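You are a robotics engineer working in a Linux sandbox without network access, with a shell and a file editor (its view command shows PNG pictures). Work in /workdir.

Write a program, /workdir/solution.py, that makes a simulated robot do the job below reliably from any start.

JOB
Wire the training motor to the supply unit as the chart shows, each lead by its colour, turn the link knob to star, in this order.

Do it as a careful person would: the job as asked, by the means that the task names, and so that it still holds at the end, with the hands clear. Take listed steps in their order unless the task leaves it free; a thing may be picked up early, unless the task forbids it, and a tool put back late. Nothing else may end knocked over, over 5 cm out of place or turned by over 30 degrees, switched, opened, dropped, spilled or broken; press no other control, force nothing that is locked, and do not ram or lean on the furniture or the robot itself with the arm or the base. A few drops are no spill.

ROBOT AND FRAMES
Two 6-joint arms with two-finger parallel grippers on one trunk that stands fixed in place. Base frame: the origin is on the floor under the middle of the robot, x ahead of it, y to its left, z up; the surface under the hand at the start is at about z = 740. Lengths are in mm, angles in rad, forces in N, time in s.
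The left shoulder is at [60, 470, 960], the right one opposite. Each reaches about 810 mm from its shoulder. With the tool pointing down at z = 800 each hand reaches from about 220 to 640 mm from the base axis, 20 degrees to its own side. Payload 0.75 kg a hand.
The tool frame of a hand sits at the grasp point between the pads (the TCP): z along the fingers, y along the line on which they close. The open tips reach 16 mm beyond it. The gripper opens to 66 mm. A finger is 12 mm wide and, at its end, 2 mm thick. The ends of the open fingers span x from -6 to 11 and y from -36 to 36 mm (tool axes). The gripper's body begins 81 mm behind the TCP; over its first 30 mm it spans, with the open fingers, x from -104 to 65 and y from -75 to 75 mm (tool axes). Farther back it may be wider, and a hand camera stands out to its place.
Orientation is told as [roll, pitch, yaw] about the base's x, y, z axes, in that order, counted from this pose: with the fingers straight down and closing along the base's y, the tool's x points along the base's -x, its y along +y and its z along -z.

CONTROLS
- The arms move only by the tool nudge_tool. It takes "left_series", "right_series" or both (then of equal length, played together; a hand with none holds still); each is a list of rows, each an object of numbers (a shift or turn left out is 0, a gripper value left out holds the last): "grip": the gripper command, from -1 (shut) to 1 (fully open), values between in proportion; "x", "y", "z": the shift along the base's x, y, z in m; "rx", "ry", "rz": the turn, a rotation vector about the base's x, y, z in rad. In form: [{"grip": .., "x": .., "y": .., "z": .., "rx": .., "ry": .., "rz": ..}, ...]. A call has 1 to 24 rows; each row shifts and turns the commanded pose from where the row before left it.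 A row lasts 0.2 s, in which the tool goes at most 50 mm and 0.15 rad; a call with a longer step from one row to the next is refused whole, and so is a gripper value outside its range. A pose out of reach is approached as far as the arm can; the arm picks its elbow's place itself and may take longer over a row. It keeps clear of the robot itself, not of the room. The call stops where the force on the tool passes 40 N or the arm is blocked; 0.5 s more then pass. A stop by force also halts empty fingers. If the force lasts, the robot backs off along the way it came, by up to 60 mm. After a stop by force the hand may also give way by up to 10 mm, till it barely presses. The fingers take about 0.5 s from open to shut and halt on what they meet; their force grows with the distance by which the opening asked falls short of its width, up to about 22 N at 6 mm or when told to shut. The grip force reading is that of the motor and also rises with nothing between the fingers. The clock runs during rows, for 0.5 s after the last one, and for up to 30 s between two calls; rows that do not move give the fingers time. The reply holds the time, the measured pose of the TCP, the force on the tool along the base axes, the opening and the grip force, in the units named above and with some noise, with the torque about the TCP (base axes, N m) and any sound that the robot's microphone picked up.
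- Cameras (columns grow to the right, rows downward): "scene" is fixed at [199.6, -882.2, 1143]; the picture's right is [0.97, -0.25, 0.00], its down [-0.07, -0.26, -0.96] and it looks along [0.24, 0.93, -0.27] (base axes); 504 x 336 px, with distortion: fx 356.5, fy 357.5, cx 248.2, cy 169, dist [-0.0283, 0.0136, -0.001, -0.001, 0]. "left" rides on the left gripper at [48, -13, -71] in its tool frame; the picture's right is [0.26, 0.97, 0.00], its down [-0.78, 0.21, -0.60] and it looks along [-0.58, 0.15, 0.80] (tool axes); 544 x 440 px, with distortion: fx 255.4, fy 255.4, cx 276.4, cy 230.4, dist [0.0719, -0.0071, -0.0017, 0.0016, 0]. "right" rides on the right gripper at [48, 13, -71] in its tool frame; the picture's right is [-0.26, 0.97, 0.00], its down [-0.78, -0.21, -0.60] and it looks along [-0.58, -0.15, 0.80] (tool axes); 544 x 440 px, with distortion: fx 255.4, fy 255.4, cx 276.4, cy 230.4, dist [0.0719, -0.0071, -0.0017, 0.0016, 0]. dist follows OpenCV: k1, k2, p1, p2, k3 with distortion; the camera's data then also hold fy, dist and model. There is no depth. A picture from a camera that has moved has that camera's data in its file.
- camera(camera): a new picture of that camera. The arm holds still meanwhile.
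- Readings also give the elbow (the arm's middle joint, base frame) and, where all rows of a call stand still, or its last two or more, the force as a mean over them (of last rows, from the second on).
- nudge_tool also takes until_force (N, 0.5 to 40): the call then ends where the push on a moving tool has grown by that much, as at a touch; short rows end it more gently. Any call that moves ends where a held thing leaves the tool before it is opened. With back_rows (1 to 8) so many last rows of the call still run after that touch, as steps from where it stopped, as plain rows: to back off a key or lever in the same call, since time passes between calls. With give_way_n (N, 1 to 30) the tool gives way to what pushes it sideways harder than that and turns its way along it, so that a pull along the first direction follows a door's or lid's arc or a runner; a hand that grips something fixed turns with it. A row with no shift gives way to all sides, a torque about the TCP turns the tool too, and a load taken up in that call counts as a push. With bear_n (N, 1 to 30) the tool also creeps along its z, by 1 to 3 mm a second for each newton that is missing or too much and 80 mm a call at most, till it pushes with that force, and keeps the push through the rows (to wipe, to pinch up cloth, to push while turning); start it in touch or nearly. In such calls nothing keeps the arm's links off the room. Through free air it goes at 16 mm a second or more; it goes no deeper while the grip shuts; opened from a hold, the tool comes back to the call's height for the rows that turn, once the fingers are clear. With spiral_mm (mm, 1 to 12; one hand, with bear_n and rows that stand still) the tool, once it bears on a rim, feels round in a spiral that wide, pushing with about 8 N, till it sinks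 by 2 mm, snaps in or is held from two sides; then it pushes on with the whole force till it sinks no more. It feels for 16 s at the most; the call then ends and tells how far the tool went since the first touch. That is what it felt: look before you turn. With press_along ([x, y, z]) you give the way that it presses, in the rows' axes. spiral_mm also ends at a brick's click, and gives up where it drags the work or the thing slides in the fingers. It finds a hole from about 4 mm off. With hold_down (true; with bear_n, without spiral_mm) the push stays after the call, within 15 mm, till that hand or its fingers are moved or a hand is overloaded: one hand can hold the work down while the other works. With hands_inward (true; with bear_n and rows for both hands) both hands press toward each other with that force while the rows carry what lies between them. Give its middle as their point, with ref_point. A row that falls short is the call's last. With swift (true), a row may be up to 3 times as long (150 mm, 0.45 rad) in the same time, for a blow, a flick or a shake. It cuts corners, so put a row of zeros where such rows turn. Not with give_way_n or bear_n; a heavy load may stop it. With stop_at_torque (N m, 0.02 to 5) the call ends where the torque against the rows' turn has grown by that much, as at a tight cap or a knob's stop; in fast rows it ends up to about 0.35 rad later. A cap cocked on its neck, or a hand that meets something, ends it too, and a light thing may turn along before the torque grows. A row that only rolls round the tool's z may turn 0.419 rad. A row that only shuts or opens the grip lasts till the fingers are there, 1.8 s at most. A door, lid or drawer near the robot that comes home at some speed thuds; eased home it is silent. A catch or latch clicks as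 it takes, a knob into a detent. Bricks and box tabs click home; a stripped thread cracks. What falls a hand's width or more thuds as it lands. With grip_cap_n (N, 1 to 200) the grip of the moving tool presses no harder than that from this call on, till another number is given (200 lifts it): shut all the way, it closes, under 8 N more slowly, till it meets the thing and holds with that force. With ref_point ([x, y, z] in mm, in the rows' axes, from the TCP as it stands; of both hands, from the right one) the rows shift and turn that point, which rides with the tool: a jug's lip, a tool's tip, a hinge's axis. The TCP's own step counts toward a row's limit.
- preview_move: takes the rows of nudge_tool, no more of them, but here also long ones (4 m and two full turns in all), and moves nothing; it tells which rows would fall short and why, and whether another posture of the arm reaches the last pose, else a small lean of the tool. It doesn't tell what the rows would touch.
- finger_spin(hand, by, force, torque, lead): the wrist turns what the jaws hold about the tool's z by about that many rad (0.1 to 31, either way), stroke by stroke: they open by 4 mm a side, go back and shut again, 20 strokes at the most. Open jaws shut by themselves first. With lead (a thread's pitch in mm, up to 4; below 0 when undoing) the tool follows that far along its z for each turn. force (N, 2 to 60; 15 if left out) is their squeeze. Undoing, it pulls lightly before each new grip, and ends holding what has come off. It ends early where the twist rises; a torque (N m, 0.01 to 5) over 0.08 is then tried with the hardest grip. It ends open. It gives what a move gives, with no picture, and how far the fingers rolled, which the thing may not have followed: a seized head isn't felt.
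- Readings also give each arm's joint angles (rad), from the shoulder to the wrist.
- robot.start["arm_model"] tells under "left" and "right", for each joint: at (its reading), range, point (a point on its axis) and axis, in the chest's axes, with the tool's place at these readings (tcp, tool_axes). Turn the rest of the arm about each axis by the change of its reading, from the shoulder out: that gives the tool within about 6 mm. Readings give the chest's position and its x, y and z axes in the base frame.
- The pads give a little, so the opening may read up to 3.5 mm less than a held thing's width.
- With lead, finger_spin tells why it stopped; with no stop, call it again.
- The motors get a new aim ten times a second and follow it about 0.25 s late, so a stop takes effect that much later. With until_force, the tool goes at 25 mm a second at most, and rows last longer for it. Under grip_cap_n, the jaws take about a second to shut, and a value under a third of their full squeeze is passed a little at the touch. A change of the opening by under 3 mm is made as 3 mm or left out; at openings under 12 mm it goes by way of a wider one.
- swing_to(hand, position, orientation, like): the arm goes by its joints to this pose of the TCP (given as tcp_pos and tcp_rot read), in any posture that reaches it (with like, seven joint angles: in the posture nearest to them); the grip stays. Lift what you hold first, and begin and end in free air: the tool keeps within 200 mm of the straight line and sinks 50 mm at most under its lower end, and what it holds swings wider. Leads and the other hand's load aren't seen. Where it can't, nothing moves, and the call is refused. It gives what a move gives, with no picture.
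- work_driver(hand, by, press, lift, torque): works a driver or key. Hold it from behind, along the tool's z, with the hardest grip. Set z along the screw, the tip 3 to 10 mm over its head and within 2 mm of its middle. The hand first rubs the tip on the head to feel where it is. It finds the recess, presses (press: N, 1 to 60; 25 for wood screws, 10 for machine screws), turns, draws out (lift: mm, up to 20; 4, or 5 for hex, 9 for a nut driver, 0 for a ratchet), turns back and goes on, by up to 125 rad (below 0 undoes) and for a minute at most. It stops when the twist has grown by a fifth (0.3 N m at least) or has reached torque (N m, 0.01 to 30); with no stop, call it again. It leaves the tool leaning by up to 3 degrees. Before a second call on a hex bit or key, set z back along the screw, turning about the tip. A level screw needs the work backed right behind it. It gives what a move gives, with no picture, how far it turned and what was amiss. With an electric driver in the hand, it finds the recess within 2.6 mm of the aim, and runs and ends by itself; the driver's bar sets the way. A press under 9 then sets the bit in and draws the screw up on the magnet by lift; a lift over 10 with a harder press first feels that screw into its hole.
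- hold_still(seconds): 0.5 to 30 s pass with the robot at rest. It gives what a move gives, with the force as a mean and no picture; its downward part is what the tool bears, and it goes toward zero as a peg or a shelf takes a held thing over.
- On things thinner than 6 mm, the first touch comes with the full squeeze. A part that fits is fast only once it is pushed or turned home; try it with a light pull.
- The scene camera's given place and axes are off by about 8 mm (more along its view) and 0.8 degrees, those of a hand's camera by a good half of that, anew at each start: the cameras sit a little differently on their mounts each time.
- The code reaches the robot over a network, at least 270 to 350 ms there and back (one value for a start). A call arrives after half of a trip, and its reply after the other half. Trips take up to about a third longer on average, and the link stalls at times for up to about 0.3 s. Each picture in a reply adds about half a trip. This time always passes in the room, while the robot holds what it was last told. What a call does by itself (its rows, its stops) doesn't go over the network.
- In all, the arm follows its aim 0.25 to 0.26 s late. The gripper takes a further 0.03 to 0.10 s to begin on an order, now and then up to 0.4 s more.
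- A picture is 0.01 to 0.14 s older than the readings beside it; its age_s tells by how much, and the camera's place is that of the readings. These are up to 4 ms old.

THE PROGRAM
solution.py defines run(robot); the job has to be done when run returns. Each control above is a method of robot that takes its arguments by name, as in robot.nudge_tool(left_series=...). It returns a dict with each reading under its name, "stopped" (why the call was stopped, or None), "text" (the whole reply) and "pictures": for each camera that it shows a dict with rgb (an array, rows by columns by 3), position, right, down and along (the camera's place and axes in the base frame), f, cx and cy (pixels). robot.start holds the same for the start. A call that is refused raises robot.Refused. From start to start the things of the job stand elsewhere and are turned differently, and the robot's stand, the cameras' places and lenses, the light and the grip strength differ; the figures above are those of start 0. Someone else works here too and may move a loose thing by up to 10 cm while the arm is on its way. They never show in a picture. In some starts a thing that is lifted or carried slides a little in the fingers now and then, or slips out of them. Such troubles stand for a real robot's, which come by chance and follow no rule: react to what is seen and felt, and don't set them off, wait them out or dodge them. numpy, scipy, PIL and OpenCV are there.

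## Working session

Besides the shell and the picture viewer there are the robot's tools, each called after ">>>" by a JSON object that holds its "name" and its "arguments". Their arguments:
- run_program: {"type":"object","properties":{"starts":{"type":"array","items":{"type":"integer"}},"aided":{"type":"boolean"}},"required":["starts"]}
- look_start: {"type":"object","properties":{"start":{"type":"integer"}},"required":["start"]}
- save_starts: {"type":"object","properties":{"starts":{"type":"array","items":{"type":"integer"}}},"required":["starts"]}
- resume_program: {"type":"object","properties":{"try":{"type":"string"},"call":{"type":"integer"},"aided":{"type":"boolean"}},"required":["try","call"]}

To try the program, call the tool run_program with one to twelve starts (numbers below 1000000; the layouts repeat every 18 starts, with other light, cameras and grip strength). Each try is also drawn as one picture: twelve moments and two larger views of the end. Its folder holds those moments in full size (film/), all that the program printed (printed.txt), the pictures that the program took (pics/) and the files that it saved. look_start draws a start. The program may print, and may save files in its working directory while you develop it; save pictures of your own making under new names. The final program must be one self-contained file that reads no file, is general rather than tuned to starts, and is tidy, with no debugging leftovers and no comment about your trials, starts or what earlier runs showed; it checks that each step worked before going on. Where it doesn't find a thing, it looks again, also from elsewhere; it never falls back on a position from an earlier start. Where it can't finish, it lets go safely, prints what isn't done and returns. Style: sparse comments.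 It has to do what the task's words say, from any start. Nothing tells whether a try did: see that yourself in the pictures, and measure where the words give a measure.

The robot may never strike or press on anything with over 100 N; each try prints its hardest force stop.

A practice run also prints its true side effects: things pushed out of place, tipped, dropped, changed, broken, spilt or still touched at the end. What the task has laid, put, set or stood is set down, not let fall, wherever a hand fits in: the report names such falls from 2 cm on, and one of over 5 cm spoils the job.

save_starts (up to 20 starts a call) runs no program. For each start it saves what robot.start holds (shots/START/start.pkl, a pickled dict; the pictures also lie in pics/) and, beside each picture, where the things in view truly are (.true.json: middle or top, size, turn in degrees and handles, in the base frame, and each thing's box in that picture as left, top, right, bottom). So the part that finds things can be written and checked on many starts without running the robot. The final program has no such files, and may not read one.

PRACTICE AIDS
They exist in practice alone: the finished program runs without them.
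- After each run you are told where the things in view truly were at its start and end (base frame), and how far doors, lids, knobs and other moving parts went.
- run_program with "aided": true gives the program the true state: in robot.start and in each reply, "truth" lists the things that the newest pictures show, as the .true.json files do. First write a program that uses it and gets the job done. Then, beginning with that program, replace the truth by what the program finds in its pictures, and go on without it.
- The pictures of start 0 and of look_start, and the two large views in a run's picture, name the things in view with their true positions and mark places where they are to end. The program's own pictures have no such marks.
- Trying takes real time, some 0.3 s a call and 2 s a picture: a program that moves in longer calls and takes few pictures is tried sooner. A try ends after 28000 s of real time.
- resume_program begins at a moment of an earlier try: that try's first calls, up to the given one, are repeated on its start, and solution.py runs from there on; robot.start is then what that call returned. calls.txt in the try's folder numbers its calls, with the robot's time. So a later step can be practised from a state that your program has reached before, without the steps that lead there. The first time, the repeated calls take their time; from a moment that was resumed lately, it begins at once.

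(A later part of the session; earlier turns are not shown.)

```bash
cd /workdir && cat src/c_arm.py
```

```text
# Motion: true poses are turned into joint aims that allow for each joint's friction.

PLAY = np.radians([0.25, 0.72, 0.45, 0.15, 0.12, 0.15])
SAG = np.radians([0.0, -0.5, -1.0, 0.0, 0.2, 0.0])
STIFFNESS = np.array([90.0, 170.0, 200.0, 45.0, 130.0, 30.0])
FULL_OPENING = 66.0
REACH = 588.0
TRUNK_FRONT, TRUNK_TOP, SHOULDER_FRONT = 186.0, 852.0, 140.0
LONGEST_LEAD = 88.0


def edge_points(corners):
    """Points along the edges of a solid that is given by its cross-sections, four corners each."""
    rings = np.reshape(corners, (-1, 4, 3))[:, [0, 1, 3, 2]]
    edges = [(a, b) for ring in rings for a, b in zip(ring, np.roll(ring, 1, 0))]
    edges += [(a, b) for low, high in zip(rings, rings[1:]) for a, b in zip(low, high)]
    return np.vstack([np.linspace(a, b, int(np.linalg.norm(b - a) / 7) + 2) for a, b in edges])


@functools.lru_cache
def hand_shape(opening):
    """Points on the fingers, their rail, the camera and the gripper's housing, in the tool's axes."""
    blocks = (((-105, -78), (-38, 22), (-75, 75)), ((-95, -66), (36, 66), (-30, 30)), ((-135, -83), (-110, -38), (-40, 40)))
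    parts = [finger_corners(opening, side) for side in (1, -1)]
    parts += [[(x, y, z) for z, x, y in itertools.product(*block)] for block in blocks]
    return np.vstack([edge_points(part) for part in parts])


class Trouble(Exception):
    """A step that did not work."""


class Arm:
    def __init__(self, robot, hand):
        self.robot, self.hand, self.side = robot, hand, 1 if hand == "left" else -1
        self.chain = Chain(robot.start, hand)
        self.play, self.aim, self.asked = np.zeros(6), None, None
        self.busy, self.held, self.heard = False, None, ""
        self.read(robot.start)

    def read(self, reply):
        joints = np.array(reply[self.hand + "_joint angles"])[JOINTS]
        p, _, points, axes = self.chain.links(joints)
        J = np.cross(axes, p - points).T
        self.q = joints + J.T @ np.linalg.solve(J @ J.T + 4e4 * np.eye(3), reply[self.hand + "_tcp_pos"] - p)
        self.force = np.array(reply[self.hand + "_contact_force"], float)
        self.opening = reply[self.hand + "_gripper_width"]
        self.heard += str(reply.get("heard", ""))
        self.reply = reply  #D

    @property
    def pose(self):
        return self.chain.true_pose(self.q)

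    def stretch(self, p, R):
        """The distance from the shoulder to the wrist at this pose."""
        chain = self.chain
        return np.linalg.norm(p - R[:, 2] * np.linalg.norm(chain.tcp - chain.points[4]) - chain.points[1])

    def pulled_in(self, p, R):
        """The place moved toward the shoulder as far as it takes to reach it."""
        for _ in range(40):
            if self.stretch(p, R) > REACH + 2:
                p = p + 2 * unit((self.chain.points[1] - p) * [1, 1, 0])
        return p

    def joints_for(self, p, R, near):
        q = self.chain.solve(p, R, near + self.chain.error[:6]) if self.stretch(p, R) < REACH + 12 else None
        if q is None or (q < self.chain.limits[:, 0] + 0.05).any() or (q > self.chain.limits[:, 1] - 0.05).any():
            raise Trouble(f"the {self.hand} arm cannot reach {np.round(p)}")
        return q - self.chain.error[:6]

    def posture(self, p, R):
        """The joints for a pose anywhere in reach, with the elbow up."""
        offset = p - self.chain.points[1]
        near = np.array([-self.side * np.arctan2(offset[1], offset[0]), 0.3, 1.2, 0, 1.5, 0])
        near[5] = np.angle(np.exp(1j * turn_between(self.chain.pose(near)[1], R) @ self.chain.links(near)[3][5]))
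        return self.joints_for(p, R, near)

    def reaches(self, p, R):
        """Whether the arm takes this pose with its wrist bent and its hand clear of the robot's body."""
        try:
            q = self.posture(p, R)
        except Trouble:
            return False
        place, axes = self.chain.pose(q)
        x, _, z = (place + hand_shape(26) @ axes.T).T
        return self.stretch(p, R) <= REACH and q[4] > 0.25 and np.all(x > np.where(z < TRUNK_TOP, TRUNK_FRONT, SHOULDER_FRONT))

    def nudge(self, rows, **options):
        reply = self.robot.nudge_tool(**{self.hand + "_series": rows}, **options)
        self.read(reply)
        if reply["stopped"]:
            self.aim, self.play = None, -SAG
            note("STOP", reply["stopped"])  #D
        return reply["stopped"]

    def rows_for(self, aims):
        poses = [self.chain.pose(aim) for aim in aims]
        rows = []
        for (p0, R0), (p1, R1) in zip(poses, poses[1:]):
            shift, twist = p1 - p0, turn_between(R0, R1)
            n = int(max(np.linalg.norm(shift) / 48, np.linalg.norm(twist) / 0.145)) + 1
            rows += [dict(zip(("x", "y", "z", "rx", "ry", "rz"), map(float, np.r_[shift / 1000, twist] / n)))] * n
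        return rows

    def follow(self, path):
        """Runs through a list of joint positions; returns why it stopped, or None."""
        last, play = self.q, self.play
        aims = [last + SAG + play]
        for q in path:
            play = np.clip(play + 15 * (q - last), -PLAY, PLAY)
            aims.append(q + SAG + play)
            last = q
        rows, before = self.rows_for(aims), self.q
        for k in range(0, len(rows), 24):
            stopped = self.nudge(rows[k:k + 24])
            if stopped:
                return stopped
        slipped = (np.abs(self.q - before) > 0.003) & (np.abs(play) == PLAY)
        self.play = np.where(slipped, play + (last - self.q) / 2, np.clip(play + last - self.q, -PLAY, PLAY))
        return None

    def line(self, poses, step=35.0, start=None, slow=True):
        """Joint positions along straight lines through the poses, slowing toward the end."""
        path, q = [], self.q if start is None else start
        p0, R0 = self.chain.true_pose(q)
        for k, (p1, R1) in enumerate(poses):
            twist = turn_between(R0, R1)
            n = int(max(np.linalg.norm(p1 - p0) / step, np.linalg.norm(twist) / 0.13)) + 1
            shares = np.arange(1, n + 1) / n
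            if slow and k == len(poses) - 1:
                shares = np.r_[shares[:-1], 1 - np.array([0.45, 0.15, 0]) / n]
            for s in shares:
                q = self.joints_for(p0 + s * (p1 - p0), turn(s * twist) @ R0, q)
                path.append(q)
            p0, R0 = p1, R1
        return path

    def sweep(self, start, goal):
        """Joint positions that take the tool straight between two postures and turn it as the joints allow."""
        (p0, R0), (p1, R1) = self.chain.true_pose(start), self.chain.true_pose(goal)
        n = int(max(np.linalg.norm(p1 - p0) / 44, np.abs(goal - start).max() / 0.13, np.linalg.norm(turn_between(R0, R1)) / 0.13)) + 1
        path = []
        for share in np.arange(1, n + 1) / n:
            q = start + share * (goal - start)
            p, R = p0 + share * (p1 - p0), self.chain.true_pose(q)[1]
            with contextlib.suppress(Trouble):
                q = self.joints_for(p, R, q)
            path.append(q)
        return path

    def push(self, point, way, force, R):
        """Slides a point of the tool on with this force and attitude, each joint aimed ahead as far as its softness takes."""
        start = self.q + SAG + self.play if self.aim is None else self.aim
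        p = self.pose[0] + self.pose[1] @ point - R @ point
        q = self.joints_for(p + 0.7 * way, R, self.q)
        idle = q + SAG + np.clip(3 * (self.joints_for(p + 5 * way, R, q) - q), -PLAY, PLAY)
        p, R, points, axes = self.chain.links(q + self.chain.error[:6])
        full = idle + np.cross(axes, p + R @ point - points) @ force / 1000 / STIFFNESS
        lead = np.linalg.norm(self.chain.pose(full)[0] - self.chain.pose(self.q)[0])
        # An aim that leads too far is not kept between calls, so such a push is a pulse.
        self.aim = full if lead < LONGEST_LEAD else idle + (full - idle) * 0.85 * LONGEST_LEAD / lead
        return self.nudge(self.rows_for([*np.linspace(start, full, 4), *[full, full, self.aim] * bool(lead >= LONGEST_LEAD)]))

    def ease(self):
        if self.aim is not None:
            start, self.aim, self.play = self.aim, None, np.zeros(6)
            self.nudge(self.rows_for(np.linspace(start, self.q + SAG, 4)))

    def feel_round(self, way):
        self.ease()
        self.nudge([{"x": 0.0}] * 2, press_along=list(map(float, way)), bear_n=9, spiral_mm=5)

    def move(self, p, R, via=(), step=35.0):
        return self.follow(self.line([*via, (np.asarray(p, float), R)], step))

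    def grip(self, opening):
        if opening != self.asked:
            self.nudge([{"grip": float(np.clip(2 * opening / FULL_OPENING - 1, -1, 1))}])
            self.asked = opening

    def look(self):
        reply = self.robot.camera(camera=self.hand)
        self.heard += str(reply.get("heard", ""))
        return View(reply["pictures"][self.hand], self.chain, self.q, self.opening)
```

```bash
cd /workdir && cat src/g_job.py
```

```text
# The job: each plug is picked up, carried to its socket and pushed home; then the knob is turned.

PIN_LENGTH = PIN_TIP - HALF_BODY
# Force, and the pitch and yaw in degrees by which a plug that sticks is rocked.
PUSHES = [(5, 0, 0), (9, 0, 0), (12, 0, 0), (15, -0.7, 0), (18, -0.7, 0), (21, -0.7, 0), (22, -2.5, 0), (22, 1.5, 0), (22, -1.5, 0),
          (23, -1, 1.5), (23, -1, -1.5), (23, 3, 0), (24, 0, 0), (25, -3.5, 0), (28, -1, 0)]


def levelled(axes):
    """The plug's axes without their roll."""
    left = unit(np.cross(UP, axes[:, 0]))
    return np.column_stack([axes[:, 0], left, np.cross(axes[:, 0], left)])


def in_hand(plug, p, R):
    """The plug in the tool's axes, as the fingers centre and square it."""
    place, along = R.T @ (plug.place - p) * [1, 0, 1], unit(R.T @ plug.axes[:, 0] * [1, 0, 1])
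    left = np.array([0.0, -np.sign(along[0]), 0.0])
    return Plug(plug.colour, place, np.column_stack([along, left, np.cross(along, left)]))


def on_tool(held, p, R):
    return Plug(held.colour, p + R @ held.place, R @ held.axes)


class Grasp:
    """The fingertips' place on a plug, the hand's pitch and roll about it, and the opening on the way in."""

    def __init__(self, along=-4, aside=0, rise=-2.3, pitch=0.26, roll=0.0, opening=24):
        self.spot, self.pitch, self.roll, self.opening = np.array([along, aside, rise]), pitch, roll, opening

    def pose(self, plug):
        axes = levelled(plug.axes)
        R = axes @ turn([self.roll, 0, 0]) @ attitude(0, -self.pitch, 0)
        return plug.place + axes @ self.spot - R @ FINGERTIP, R

    def hold(self, colour):
        plug = Plug(colour, np.zeros(3), np.eye(3))
        return in_hand(plug, *self.pose(plug))


def body_grasps(plug, pitch=None):
    """Grasps on a plug's body with their costs: ones fit for a socket if its pitch is given, else any that lift it."""
    places = (-4, -8, -1) if pitch else (-4, -11, 4, 11)
    pitches = (pitch,) if pitch else np.radians([15, 0, 30, 45, -20])
    rolls = np.radians([0, 8, -8, 16, -16] if pitch else [0, 12, -12, 22, -22])
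    for along, (opening, aside), rise, tilt, roll in itertools.product(
            places, ((26, 0), (21, 0), (21, 2), (21, -2), (18, 0)), (-2.8, -1.2, 0.4), pitches, rolls):
        gap = opening / 2 - abs(aside) - HALF_WIDTH
        cost = 0.12 * abs(along + 4) + 2.5 / gap + 0.5 * (rise + 2.8) + 6 * abs(roll) + 2 * abs(tilt - pitches[0])
        if rise + HALF_WIDTH * abs(roll) < 1.6:
            yield cost + 2.5 * (pitch is None), plug, Grasp(along, aside, rise, tilt, roll, opening)


def cord_grasps(plug, bench_map):
    """Grasps on a plug's cord with their costs; each stretch of cord stands in for a plug."""
    for run, spot, angle in bench_map.follow_cord(plug):
        for way, tilt, roll in itertools.product((np.pi, 0), np.radians([0, 20]), np.radians([0, 10, -10, 20, -20])):
            stretch = Plug(plug.colour, [*spot, bench_map.height - 5], turn((angle + way) * UP))
            yield 5.5 + 0.012 * run + 6 * abs(roll) + 2 * tilt + 0.2 * (way == 0), stretch, Grasp(0, 0, -3, tilt, roll, 20)


class Job(Site):
    def __init__(self, robot):
        super().__init__(robot)
        self.tries, self.failures, self.standing_out = collections.Counter(), collections.defaultdict(list), {}

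    def socket(self, name, colour):
        return self.units[name].sockets[self.wiring[colour][name]]

    def socket_pose(self, arm, name, colour, held):
        """A cost and the hand's attitude for this socket, rolled as far as it takes to reach it; None if none does."""
        box, tip, options = self.units[name], held.at([PIN_TIP, 0, 0]), []
        home = self.socket(name, colour) + PIN_LENGTH * box.axes[:, 0]
        others = [plug.solid() for plug in self.seated.values()]
        for roll in np.arange(-12, 42, 3):
            R = box.axes @ turn([-arm.side * np.radians(roll), 0, 0]) @ held.axes.T
            p = home - R @ tip
            if arm.stretch(p, R) <= REACH and self.clearance(p, R, 20, [box.solid()]) > 1:
                room = self.clearance(p, R, 20, others)
                strain = max(0, arm.stretch(p, R) - REACH + 30)
                options.append((abs(roll) + 0.7 * strain + 8 * max(0, 4 - room), R))
        return min(options, key=lambda option: option[0], default=None)

    def hands_for(self, name, colour):
        """The arms that reach this socket, the better first, each with the best pitch of its grasp."""
        best = []
        for arm in self.arms:
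            poses = [(self.socket_pose(arm, name, colour, Grasp(pitch=pitch).hold(colour)), pitch) for pitch in np.radians([15, 21, 27])]
            costs = [(pose[0] + 120 * pitch + 60 * (arm is not self.arms[name == "motor"]), pitch) for pose, pitch in poses if pose]
            if costs:
                best.append((*min(costs), arm))
        return [(arm, pitch) for _, pitch, arm in sorted(best, key=lambda option: option[0])]

    def plan_grasp(self, arm, plug, bench_map, grasps):
        """The least costly of these grasps, given what lies about and what has failed here: cost, target, grasp."""
        solids = [s for s in self.solids() if s.distance(plug.place) < 330]
        others = [p.solid() for c in COLOURS for p in bench_map.plugs(c) if p.score > 0.8 and np.linalg.norm(p.place - plug.place) > 10]
        clutter = np.max([bench_map.maps[c] for c in COLOURS if c != plug.colour], axis=0)
        failed = [failure for place, *failure in self.failures[plug.colour] if np.linalg.norm(place - plug.place) < 30]
        options, best = [], (np.inf, None, None)
        for cost, target, grasp in grasps:
            along, aside, rise = grasp.spot
            swept = [[x, side * y, 0] for side in (1, -1) for x in along + np.linspace(-6, 6, 5)
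                     for y in np.linspace(8.5 if target is plug else 4, grasp.opening / 2 + side * aside + 4, 4)]
            cost += (12 if rise < -2 else 5) * bench_map.value(clutter, target.at(swept)).mean()
            for on_body, spot, roll in failed:
                alike = np.linalg.norm((target.at(grasp.spot) - spot)[:2]) < (2.5 if on_body else 15) and abs(grasp.roll - roll) < 0.2
                cost += (on_body == (target is plug)) * (2.5 + 2 * alike)
            options.append((cost, target, grasp))
        for cost, target, grasp in sorted(options, key=lambda option: option[0]):
            if cost >= best[0]:
                break
            p, R = grasp.pose(target)
            low = min(c[2] for side in (1, -1) for c in p + finger_corners(grasp.opening, side)[:4] @ R.T)
            if target is plug and low < min(self.bench(p), plug.place[2] - HALF_WIDTH) + 0.8 or arm.stretch(p, R) > REACH:
                continue
            room = self.clearance(p, R, grasp.opening, solids)
            way_in = [p - 19 * R[:, 2] + rise * UP for rise in (0, 15, 30, 50)]
            if room > 1.5 and all(self.clearance(at, R, grasp.opening, solids) > 3 for at in way_in) and arm.reaches(p, R):
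                cost += 0.6 * max(0, 5 - room) + 1.5 * max(0, 1.5 - self.clearance(p, R, grasp.opening, others))
                best = min(best, (cost, target, grasp), key=lambda option: option[0])
        note("grasp", arm.hand, best[0], best[1] and (best[1] is plug or best[1].place, best[2].spot, np.degrees([best[2].pitch, best[2].roll]), best[2].opening))  #D
        return best

    def find_again(self, arm, plug):
        """Looks at a loose plug from above and sets it where it lies now; returns the picture and its map."""
        lost = False
        for _ in range(4):
            view = self.look_down(arm, plug.place, *((0.0, 290.0, -0.15) if lost else (heading(plug.axes),)))
            keep("above " + plug.colour, view)  #D
            bench_map = BenchMap([view], self.solids(3), plug.place[:2] - 150, plug.place[:2] + 150, self.bench(plug.place) + 7.5)
            found = self.plugs_in([view], bench_map, plug.colour, plug)
            if found:
                now = min(found, key=lambda p: np.linalg.norm(p.place - plug.place) - 150 * p.score)
                settled = np.linalg.norm(now.place - plug.place) < 35
                plug.place, plug.axes = now.place, now.axes
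                if settled:
                    return view, bench_map
            elif lost:
                break
            lost = not found
        self.loose.remove(plug)
        self.not_there.append(plug)
        raise Trouble(f"the {plug.colour} plug is not where it was")

    def hover(self, arm, target, grasp):
        p, R = grasp.pose(target)
        arm.grip(grasp.opening)
        self.travel(arm, arm.pulled_in(p - 19 * R[:, 2], R), R)
        return p, R

    def pinch_cord(self, arm, plug, stretch, grasp):
        p, R = self.hover(arm, stretch, grasp)
        keep("cord " + plug.colour, arm.look())  #D
        for back in (7, 0):
            arm.move(p - back * R[:, 2], R)
        arm.grip(0)
        note("pinched", arm.pose[0] - p, arm.opening, arm.force)  #D
        if not 1 < arm.opening < 8:
            self.let_go(arm)
            raise Trouble(f"the fingers did not close on the {plug.colour} cord")
        arm.held = in_hand(stretch, *arm.pose)
        self.loose.remove(plug)

    def pick_up(self, arm, plug, grasp, above, squarely):
        self.hover(arm, plug, grasp)
        near = arm.look()
        keep("near " + plug.colour, near)  #D
        seen = fit_plug(plug, [above, near], ON_BENCH, self.solids(), LYING)
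        check = fit_plug(seen, [near], (0.5, 0.5, 0.5, 0.02, 0.02, 0.02), self.solids())
        note("near", seen.place, seen.place[2] - self.bench(seen.place), np.degrees(seen.axes[2, :2]), seen.score, check.score, truth(arm, seen))  #D
        if check.score < 0.5:
            raise Trouble(f"the {plug.colour} plug has moved")
        p, R = grasp.pose(seen)
        for back in (10, 4, 0):
            if arm.move(p - back * R[:, 2], R):
                raise Trouble(f"the fingers met something at the {plug.colour} plug")
        if (p - arm.pose[0]) @ R[:, 2] > 1.0:
            arm.move(p, R)
        note("  down", (arm.pose[0] - p) @ seen.axes, arm.force)  #D
        if (p - arm.pose[0]) @ R[:, 2] > 2.5:
            raise Trouble(f"the fingers do not get down beside the {plug.colour} plug")
        arm.grip(0)
        held = in_hand(seen, *arm.pose)
        note("shut", arm.opening, held.place, np.degrees(np.arcsin(held.axes[2, 0])), truth(arm, on_tool(held, *arm.pose)))  #D
        if not (10.5 < arm.opening < 13.5 if squarely else 3 < arm.opening < 18):
            arm.grip(grasp.opening)
            raise Trouble(f"the fingers did not close on the {plug.colour} plug")
        arm.held = held
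        self.loose.remove(plug)
        up, back = (arm.pulled_in(p - 25 * R[:, 2] - shift * seen.axes[:, 0], R) for shift in (0, 15))
        arm.move(back if self.clearance(back, R, arm.opening, self.solids(), held) > 4 else up, R, via=[(p - 10 * R[:, 2], R)])

    def open_place(self, name):
        """Before a unit's outer end, where no wired lead comes to lie."""
        box = self.units[name]
        return box.middle + box.axes @ [-150, 130 * np.sign(box.middle[1] - np.mean([b.middle[1] for b in self.units.values()])), 0]

    def put_down(self, arm, goal=None):
        """Lays what is held on an open part of the bench, as near the goal as its lead and the arm allow."""
        held, yaw = arm.held, heading(arm.pose[1] @ arm.held.axes)
        goal = self.open_place("supply" if arm.side > 0 else "motor") if goal is None else goal
        front = min(box.middle[0] for box in self.units.values())
        ends = [p.place for p in [*self.loose, *self.seated.values()] if p.colour == held.colour]

        def cost(spot):
            crowd = sum(max(0, 75 - np.linalg.norm(spot - p.place)) for p in self.loose)
            return np.linalg.norm((spot - goal)[:2]) + 5 * crowd + sum(3 * max(0, np.linalg.norm(spot - e) - 390) for e in ends)

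        spots = [np.array([x, y, self.bench([x, y])]) for x in np.arange(front - 120, front - 215, -22) for y in np.arange(-300, 301, 25)]
        for spot in sorted(spots, key=cost):
            R = turn(yaw * UP) @ held.axes.T
            p = spot + HALF_WIDTH * UP - R @ held.place
            p[2] += 1.5 + max(0, spot[2] - (p + hand_shape(13) @ R.T)[:, 2].min())
            if self.clearance(p, R, 26, self.solids(), held) > 8 and arm.reaches(p, R):
                self.travel(arm, p + 12 * UP, R)
                arm.move(p, R, step=6)
                break
        note("put down", on_tool(held, *arm.pose).place, arm.opening)  #D
        if arm.opening > 1:
            self.loose.append(on_tool(held, *arm.pose))
        self.let_go(arm)

    def let_go(self, arm):
        arm.ease()
        arm.grip(20)
        arm.held, (p, R) = None, arm.pose
        arm.move(arm.pulled_in(p - 30 * R[:, 2], R), R, via=[(p - 12 * R[:, 2], R)])

    def check_hold(self, arm):
        """Sees how the plug sits in the fingers now; returns the picture."""
        held = arm.held
        if arm.opening < 2:
            arm.held = None
            raise Trouble(f"the {held.colour} plug has slipped out")
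        view = arm.look()
        keep("held " + held.colour, view, held=(held.place, held.axes))  #D
        seen = fit_plug(on_tool(held, view.tcp, view.tool), [view], (3, 0.4, 2, 0.02, 0.08, 0.02), search=SLIPPED)
        now = Plug(held.colour, view.tool.T @ (seen.place - view.tcp), view.tool.T @ seen.axes)
        # One picture tells the pitch poorly: a small change counts by half.
        change = np.clip(np.arcsin(held.axes[:, 2] @ now.axes[:, 0]) / 2, -0.04, 0.04)
        now = now.moved([0, 0, PIN_TIP * change, 0, change, 0])
        change = (now.at([PIN_TIP, 0, 0]) - held.at([PIN_TIP, 0, 0])) @ held.axes
        note("hold", arm.opening, seen.score, change, np.degrees(held.axes[:, 2] @ now.axes[:, 0]), truth(arm, on_tool(now, *arm.pose)))  #D
        if seen.score < 0.5 or not 10.5 < arm.opening < 13.5:
            raise Trouble(f"the {held.colour} plug sits badly in the fingers")
        arm.held = now
        return view

    def aim_pin(self, arm, name, anew):
        """Brings the pin to the mouth of its hole; returns the hand's attitude."""
        colour, box = arm.held.colour, self.units[name]
        socket, way = self.socket(name, colour), box.axes[:, 0]
        for _ in range(3):
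            pose, tip = self.socket_pose(arm, name, colour, arm.held), arm.held.at([PIN_TIP, 0, 0])
            if pose is None:
                raise Trouble(f"the {colour} plug cannot go in as it is held")
            R = pose[1]
            self.travel(arm, socket - 18 * way + R @ ([0, -7 * arm.side, 0] - tip), R)
            view = self.check_hold(arm)
            if np.linalg.norm(arm.held.at([PIN_TIP, 0, 0]) - tip) < 6:
                break
        else:
            raise Trouble(f"the {colour} plug keeps sliding in the fingers")
        R, tip = (self.socket_pose(arm, name, colour, arm.held) or pose)[1], arm.held.at([PIN_TIP, 0, 0])
        body = on_tool(arm.held, view.tcp, view.tool).solid()
        ring = sight_ring(view, socket, box.axes, hidden=lambda points: body.hides(view, points))
        note("ring", None if ring is None else ring - socket, "roll", np.degrees(np.arcsin((R @ arm.held.axes)[2, 1])), arm.stretch(*arm.pose))  #D
        hole = ring if anew and ring is not None else socket
        # Along the camera's line of sight to the tip, so that an error in its distance does no harm.
        sight = R @ unit(tip - arm.chain.mount[0])
        for gaps in ((12, 6, 2, -1.5), (7, 3, -1.5)):
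            for gap in gaps:
                arm.move(hole - gap * sight - R @ tip, R)
                note("  in", gap, arm.pose[0] + arm.pose[1] @ tip - (hole - gap * sight), pose_truth(arm, colour, socket))  #D
            miss = arm.pose[0] + arm.pose[1] @ tip - hole
            if np.linalg.norm(miss - sight * (miss @ way) / (sight @ way)) < 2.2:
                break
        return R

    def depth(self, arm, name):
        plug = on_tool(arm.held, *arm.pose)
        return (plug.at([PIN_TIP, 0, 0]) - self.socket(name, plug.colour)) @ self.units[name].axes[:, 0]

    def push_home(self, arm, name, R):
        """Pushes harder and harder till the plug snaps in; returns whether the pin is in the hole at all."""
        tip, axes = arm.held.at([PIN_TIP, 0, 0]), self.units[name].axes
        line, aside = None, np.zeros(2)
        for force, pitch, yaw in PUSHES:
            if "snap" in arm.heard:
                break
            stopped = arm.push(tip, axes[:, 0], axes @ [force, *aside], turn(axes @ np.radians([0, pitch, yaw])) @ R)
            note("  push", force, pitch, yaw, aside, arm.pose[0] + arm.pose[1] @ tip - self.socket(name, arm.held.colour), arm.force, arm.heard, pose_truth(arm, arm.held.colour, self.socket(name, arm.held.colour)))  #D
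            # After a stop by force the arm backs off, and may draw the plug out again.
            if "force" in (stopped or ""):
                arm.heard = ""
            depth = self.depth(arm, name)
            if stopped or arm.opening < 2 or depth > PIN_LENGTH + 3.5 or force >= 12 and depth < 4.5:
                break
            # A hand that drifts off the hole's line loads the pin from the side, and jams it.
            across = (arm.pose[0] + arm.pose[1] @ tip) @ axes[:, 1:]
            line = across if line is None or depth < 5 else line
            aside = np.clip(0.5 * aside + 2.5 * (line - across), -5, 5)
        arm.ease()
        return "snap" in arm.heard or self.depth(arm, name) > 7

    def insert(self, arm, name):
        colour, way = arm.held.colour, self.units[name].axes[:, 0]
        for attempt in range(3):
            R = self.aim_pin(arm, name, attempt > 0)
            arm.heard = ""
            if self.push_home(arm, name, R):
                return self.leave_plug(arm, name)
            note("MISSED")  #D
            keep("missed " + colour, arm.look(), held=(arm.held.place, arm.held.axes))  #D
            arm.feel_round(way)
            note("felt", self.depth(arm, name), pose_truth(arm, colour, self.socket(name, colour)), arm.reply["stopped"])  #D
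            if self.depth(arm, name) > 4.5 and self.push_home(arm, name, R):
                return self.leave_plug(arm, name)
            for _ in range(2):
                arm.move(arm.pose[0] - (self.depth(arm, name) + 12) * way, R, step=8)
        raise Trouble(f"the {colour} plug does not go into the {name}'s socket")

    def leave_plug(self, arm, name):
        """Lets go of a plug in its socket and sees how it sits there."""
        colour, way = arm.held.colour, self.units[name].axes[:, 0]
        left = unit(np.cross(np.cross(way, arm.pose[1] @ arm.held.axes[:, 1]), way))
        self.seated[name, colour] = Plug(colour, self.socket(name, colour) - HALF_BODY * way, np.column_stack([way, left, np.cross(way, left)]))
        snapped = "snap" in arm.heard
        self.let_go(arm)
        self.standing_out.pop((name, colour), None)
        note("SEATED" if snapped else "NOSNAP", name, colour, pose_truth(arm, colour, self.socket(name, colour)))  #D
        if snapped:
            self.tries[colour], self.failures[colour] = 0, []
        else:
            self.inspect(arm, name, [colour])
            if (name, colour) in self.seated:
                self.standing_out.setdefault((name, colour), 0.0)

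    def inspect(self, arm, name, colours):
        """Looks down on plugs in their sockets, and notes those that stand out of them or are gone."""
        box, views = self.units[name], []
        for colour in colours:
            home, seen = self.seated[name, colour], None
            for twist in (None, 0, 0.5 * arm.side, -0.5 * arm.side):
                if twist is not None:
                    views.append(self.look_down(arm, home.place, box.yaw + twist, 165))
                    keep("seat " + colour, views[-1], seated={k: (p.place, p.axes) for k, p in self.seated.items()})  #D
                near = [v for v in views if v.shows(home.at(BODY)).all() and abs((v.place - home.place) @ box.axes[:, 1]) < 110]
                if near:
                    seen = fit_plug(home, near[-2:], (8, 1, 1, 0.1, 0.03, 0.03), self.solids(but=home), STANDING_OUT)
                    gap = (home.place - seen.place) @ box.axes[:, 0]
                    note("inspect", name, colour, twist, seen.score, (seen.place - home.place) @ box.axes, pose_truth(arm, colour, home.place))  #D
                    if seen.score > 0.55 and (gap < 2 or twist is not None):
                        break
            if seen is None or seen.score <= 0.55:
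                del self.seated[name, colour]
                self.standing_out.pop((name, colour), None)
            elif gap >= 2:
                self.standing_out[name, colour] = gap

    def reseat(self, name, colour, attempt):
        """Grips a plug that stands out of its socket and pushes it in."""
        home, gap = self.seated.pop((name, colour)), self.standing_out[name, colour]
        hands = sorted(self.hands_for(name, colour), key=lambda hand: abs(hand[0].chain.points[1, 1] - home.place[1]))
        arm, pitch = hands[attempt // 2 % len(hands)]
        held = Grasp(pitch=pitch).hold(colour)
        pose = self.socket_pose(arm, name, colour, held)
        self.seated[name, colour] = home
        note("RESEAT", name, colour, gap, arm.hand)  #D
        R = pose[1]
        p = home.at([-gap, 0, 0]) - R @ held.place
        arm.grip(22)
        self.travel(arm, p - 24 * R[:, 2], R)
        for back in (12, 5, 0):
            arm.move(p - back * R[:, 2], R)
        arm.grip(0)
        arm.held, arm.heard = held, ""
        if 10.5 < arm.opening < 18:
            self.push_home(arm, name, R)
        self.leave_plug(arm, name)

    def shadows(self, name, colour, plug):
        """Whether a plug on the bench lies under a lead that is put into this socket."""
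        ahead, aside, _ = (plug.place - self.socket(name, colour)) @ self.units[name].axes
        return -105 < ahead < 10 and abs(aside) < 65

    def next_task(self):
        """The plug to take next and the unit that it goes to."""
        options, between = [], np.mean([box.middle[1] for box in self.units.values()])
        for plug in self.loose:
            twins = [p.place[1] for p in self.loose if p.colour == plug.colour and p is not plug]
            names = self.open_sockets(plug.colour)
            name = names[0] if plug.place[1] > (twins + [between])[0] else names[-1]
            socket, arm = self.socket(name, plug.colour), self.arms[name == "motor"]
            cost = 0.01 * arm.side * socket[1] + 8 * (not arm.busy) + 7 * self.tries[plug.colour]
            cost += 20 * sum(self.shadows(name, plug.colour, p) for p in self.loose if p is not plug)
            options.append((cost, plug, name))
        return min(options, key=lambda option: option[0])[1:]

    def choose_grasp(self, arm, plug, pitch, bench_map):
        """A grasp fit for the socket unless one that only shifts the plug is surer: arm, target, grasp, whether it is fit."""
        options = [(*self.plan_grasp(arm, plug, bench_map, body_grasps(plug, pitch) if pitch else []), arm, True)]
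        if options[0][0] > 5.5:
            grasps = [*body_grasps(plug), *cord_grasps(plug, bench_map)]
            options += [(*self.plan_grasp(other, plug, bench_map, grasps), other, False) for other in self.arms]
        _, target, grasp, arm, fit = min(options, key=lambda option: option[0] + 2 * (option[3] is not arm))
        if grasp is None:
            raise Trouble(f"the {plug.colour} plug cannot be grasped where it lies")
        return arm, target, grasp, fit

    def connect(self, plug, name):
        """Puts the plug into its socket, or else moves it to where it can be taken better."""
        self.tries[plug.colour] += 1
        hands = self.hands_for(name, plug.colour)
        if not hands:
            raise Trouble(f"the {name}'s socket for the {plug.colour} lead is out of reach")
        within = [arm for arm in self.arms if np.linalg.norm((plug.place - arm.chain.points[1])[:2]) < 700]
        arm, pitch = ([hand for hand in hands if hand[0] in within] or hands)[0]
        if arm not in within:
            arm, pitch = self.arms[int(plug.place[1] < 0)], None
        note("TASK", plug.colour, name, arm.hand, pitch and np.degrees(pitch), plug.place)  #D
        state(self, plug)  #D
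        above, bench_map = self.find_again(arm, plug)
        arm, target, grasp, fit = self.choose_grasp(arm, plug, pitch, bench_map)
        self.failures[plug.colour].append((plug.place, target is plug, target.at(grasp.spot), grasp.roll))
        goal = self.open_place(name)
        if target is plug:
            self.pick_up(arm, plug, grasp, above, fit)
        else:
            self.pinch_cord(arm, plug, target, grasp)
            goal = goal + np.linalg.norm(target.place - plug.place) * unit(goal - plug.place)
        if fit:
            self.insert(arm, name)
        else:
            self.put_down(arm, goal)

    def recover(self):
        """Leaves the hands empty and free."""
        for arm in self.arms:
            arm.ease()
            if arm.opening < 2:
                arm.held = None
            for release in (self.put_down, self.let_go):
                if arm.held:
                    with contextlib.suppress(Trouble):
                        release(arm)

    def wire(self):
        """Goes on till all ten plugs are seen to be home; returns whether they are."""
        scanned, seated_then, repushes = True, 0, collections.Counter()
        for _ in range(40):
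            try:
                todo = [key for key, gap in self.standing_out.items() if repushes[key] < (4 if gap else 1)]
                if todo:
                    repushes[todo[0]] += 1
                    self.reseat(*todo[0], repushes[todo[0]] - 1)
                elif len(self.seated) == 10:
                    self.standing_out = {}
                    for name in sorted(RINGS, key=lambda name: not self.arms[name == "motor"].busy):
                        self.inspect(self.arms[name == "motor"], name, sorted(COLOURS, key=lambda c: abs(self.wiring[c][name] - 2.1)))
                    if len(self.seated) == 10 and all(repushes[key] >= 4 for key in self.standing_out):
                        return not self.standing_out
                elif not self.loose or not scanned and not self.arms[self.next_task()[1] == "motor"].busy:
                    self.scan(spare=len(self.seated) <= seated_then)
                    scanned, seated_then = True, len(self.seated)
                else:
                    scanned = False
                    self.connect(*self.next_task())
            except Trouble as trouble:
                note("TROUBLE", trouble)  #D
                self.recover()
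        return False
```

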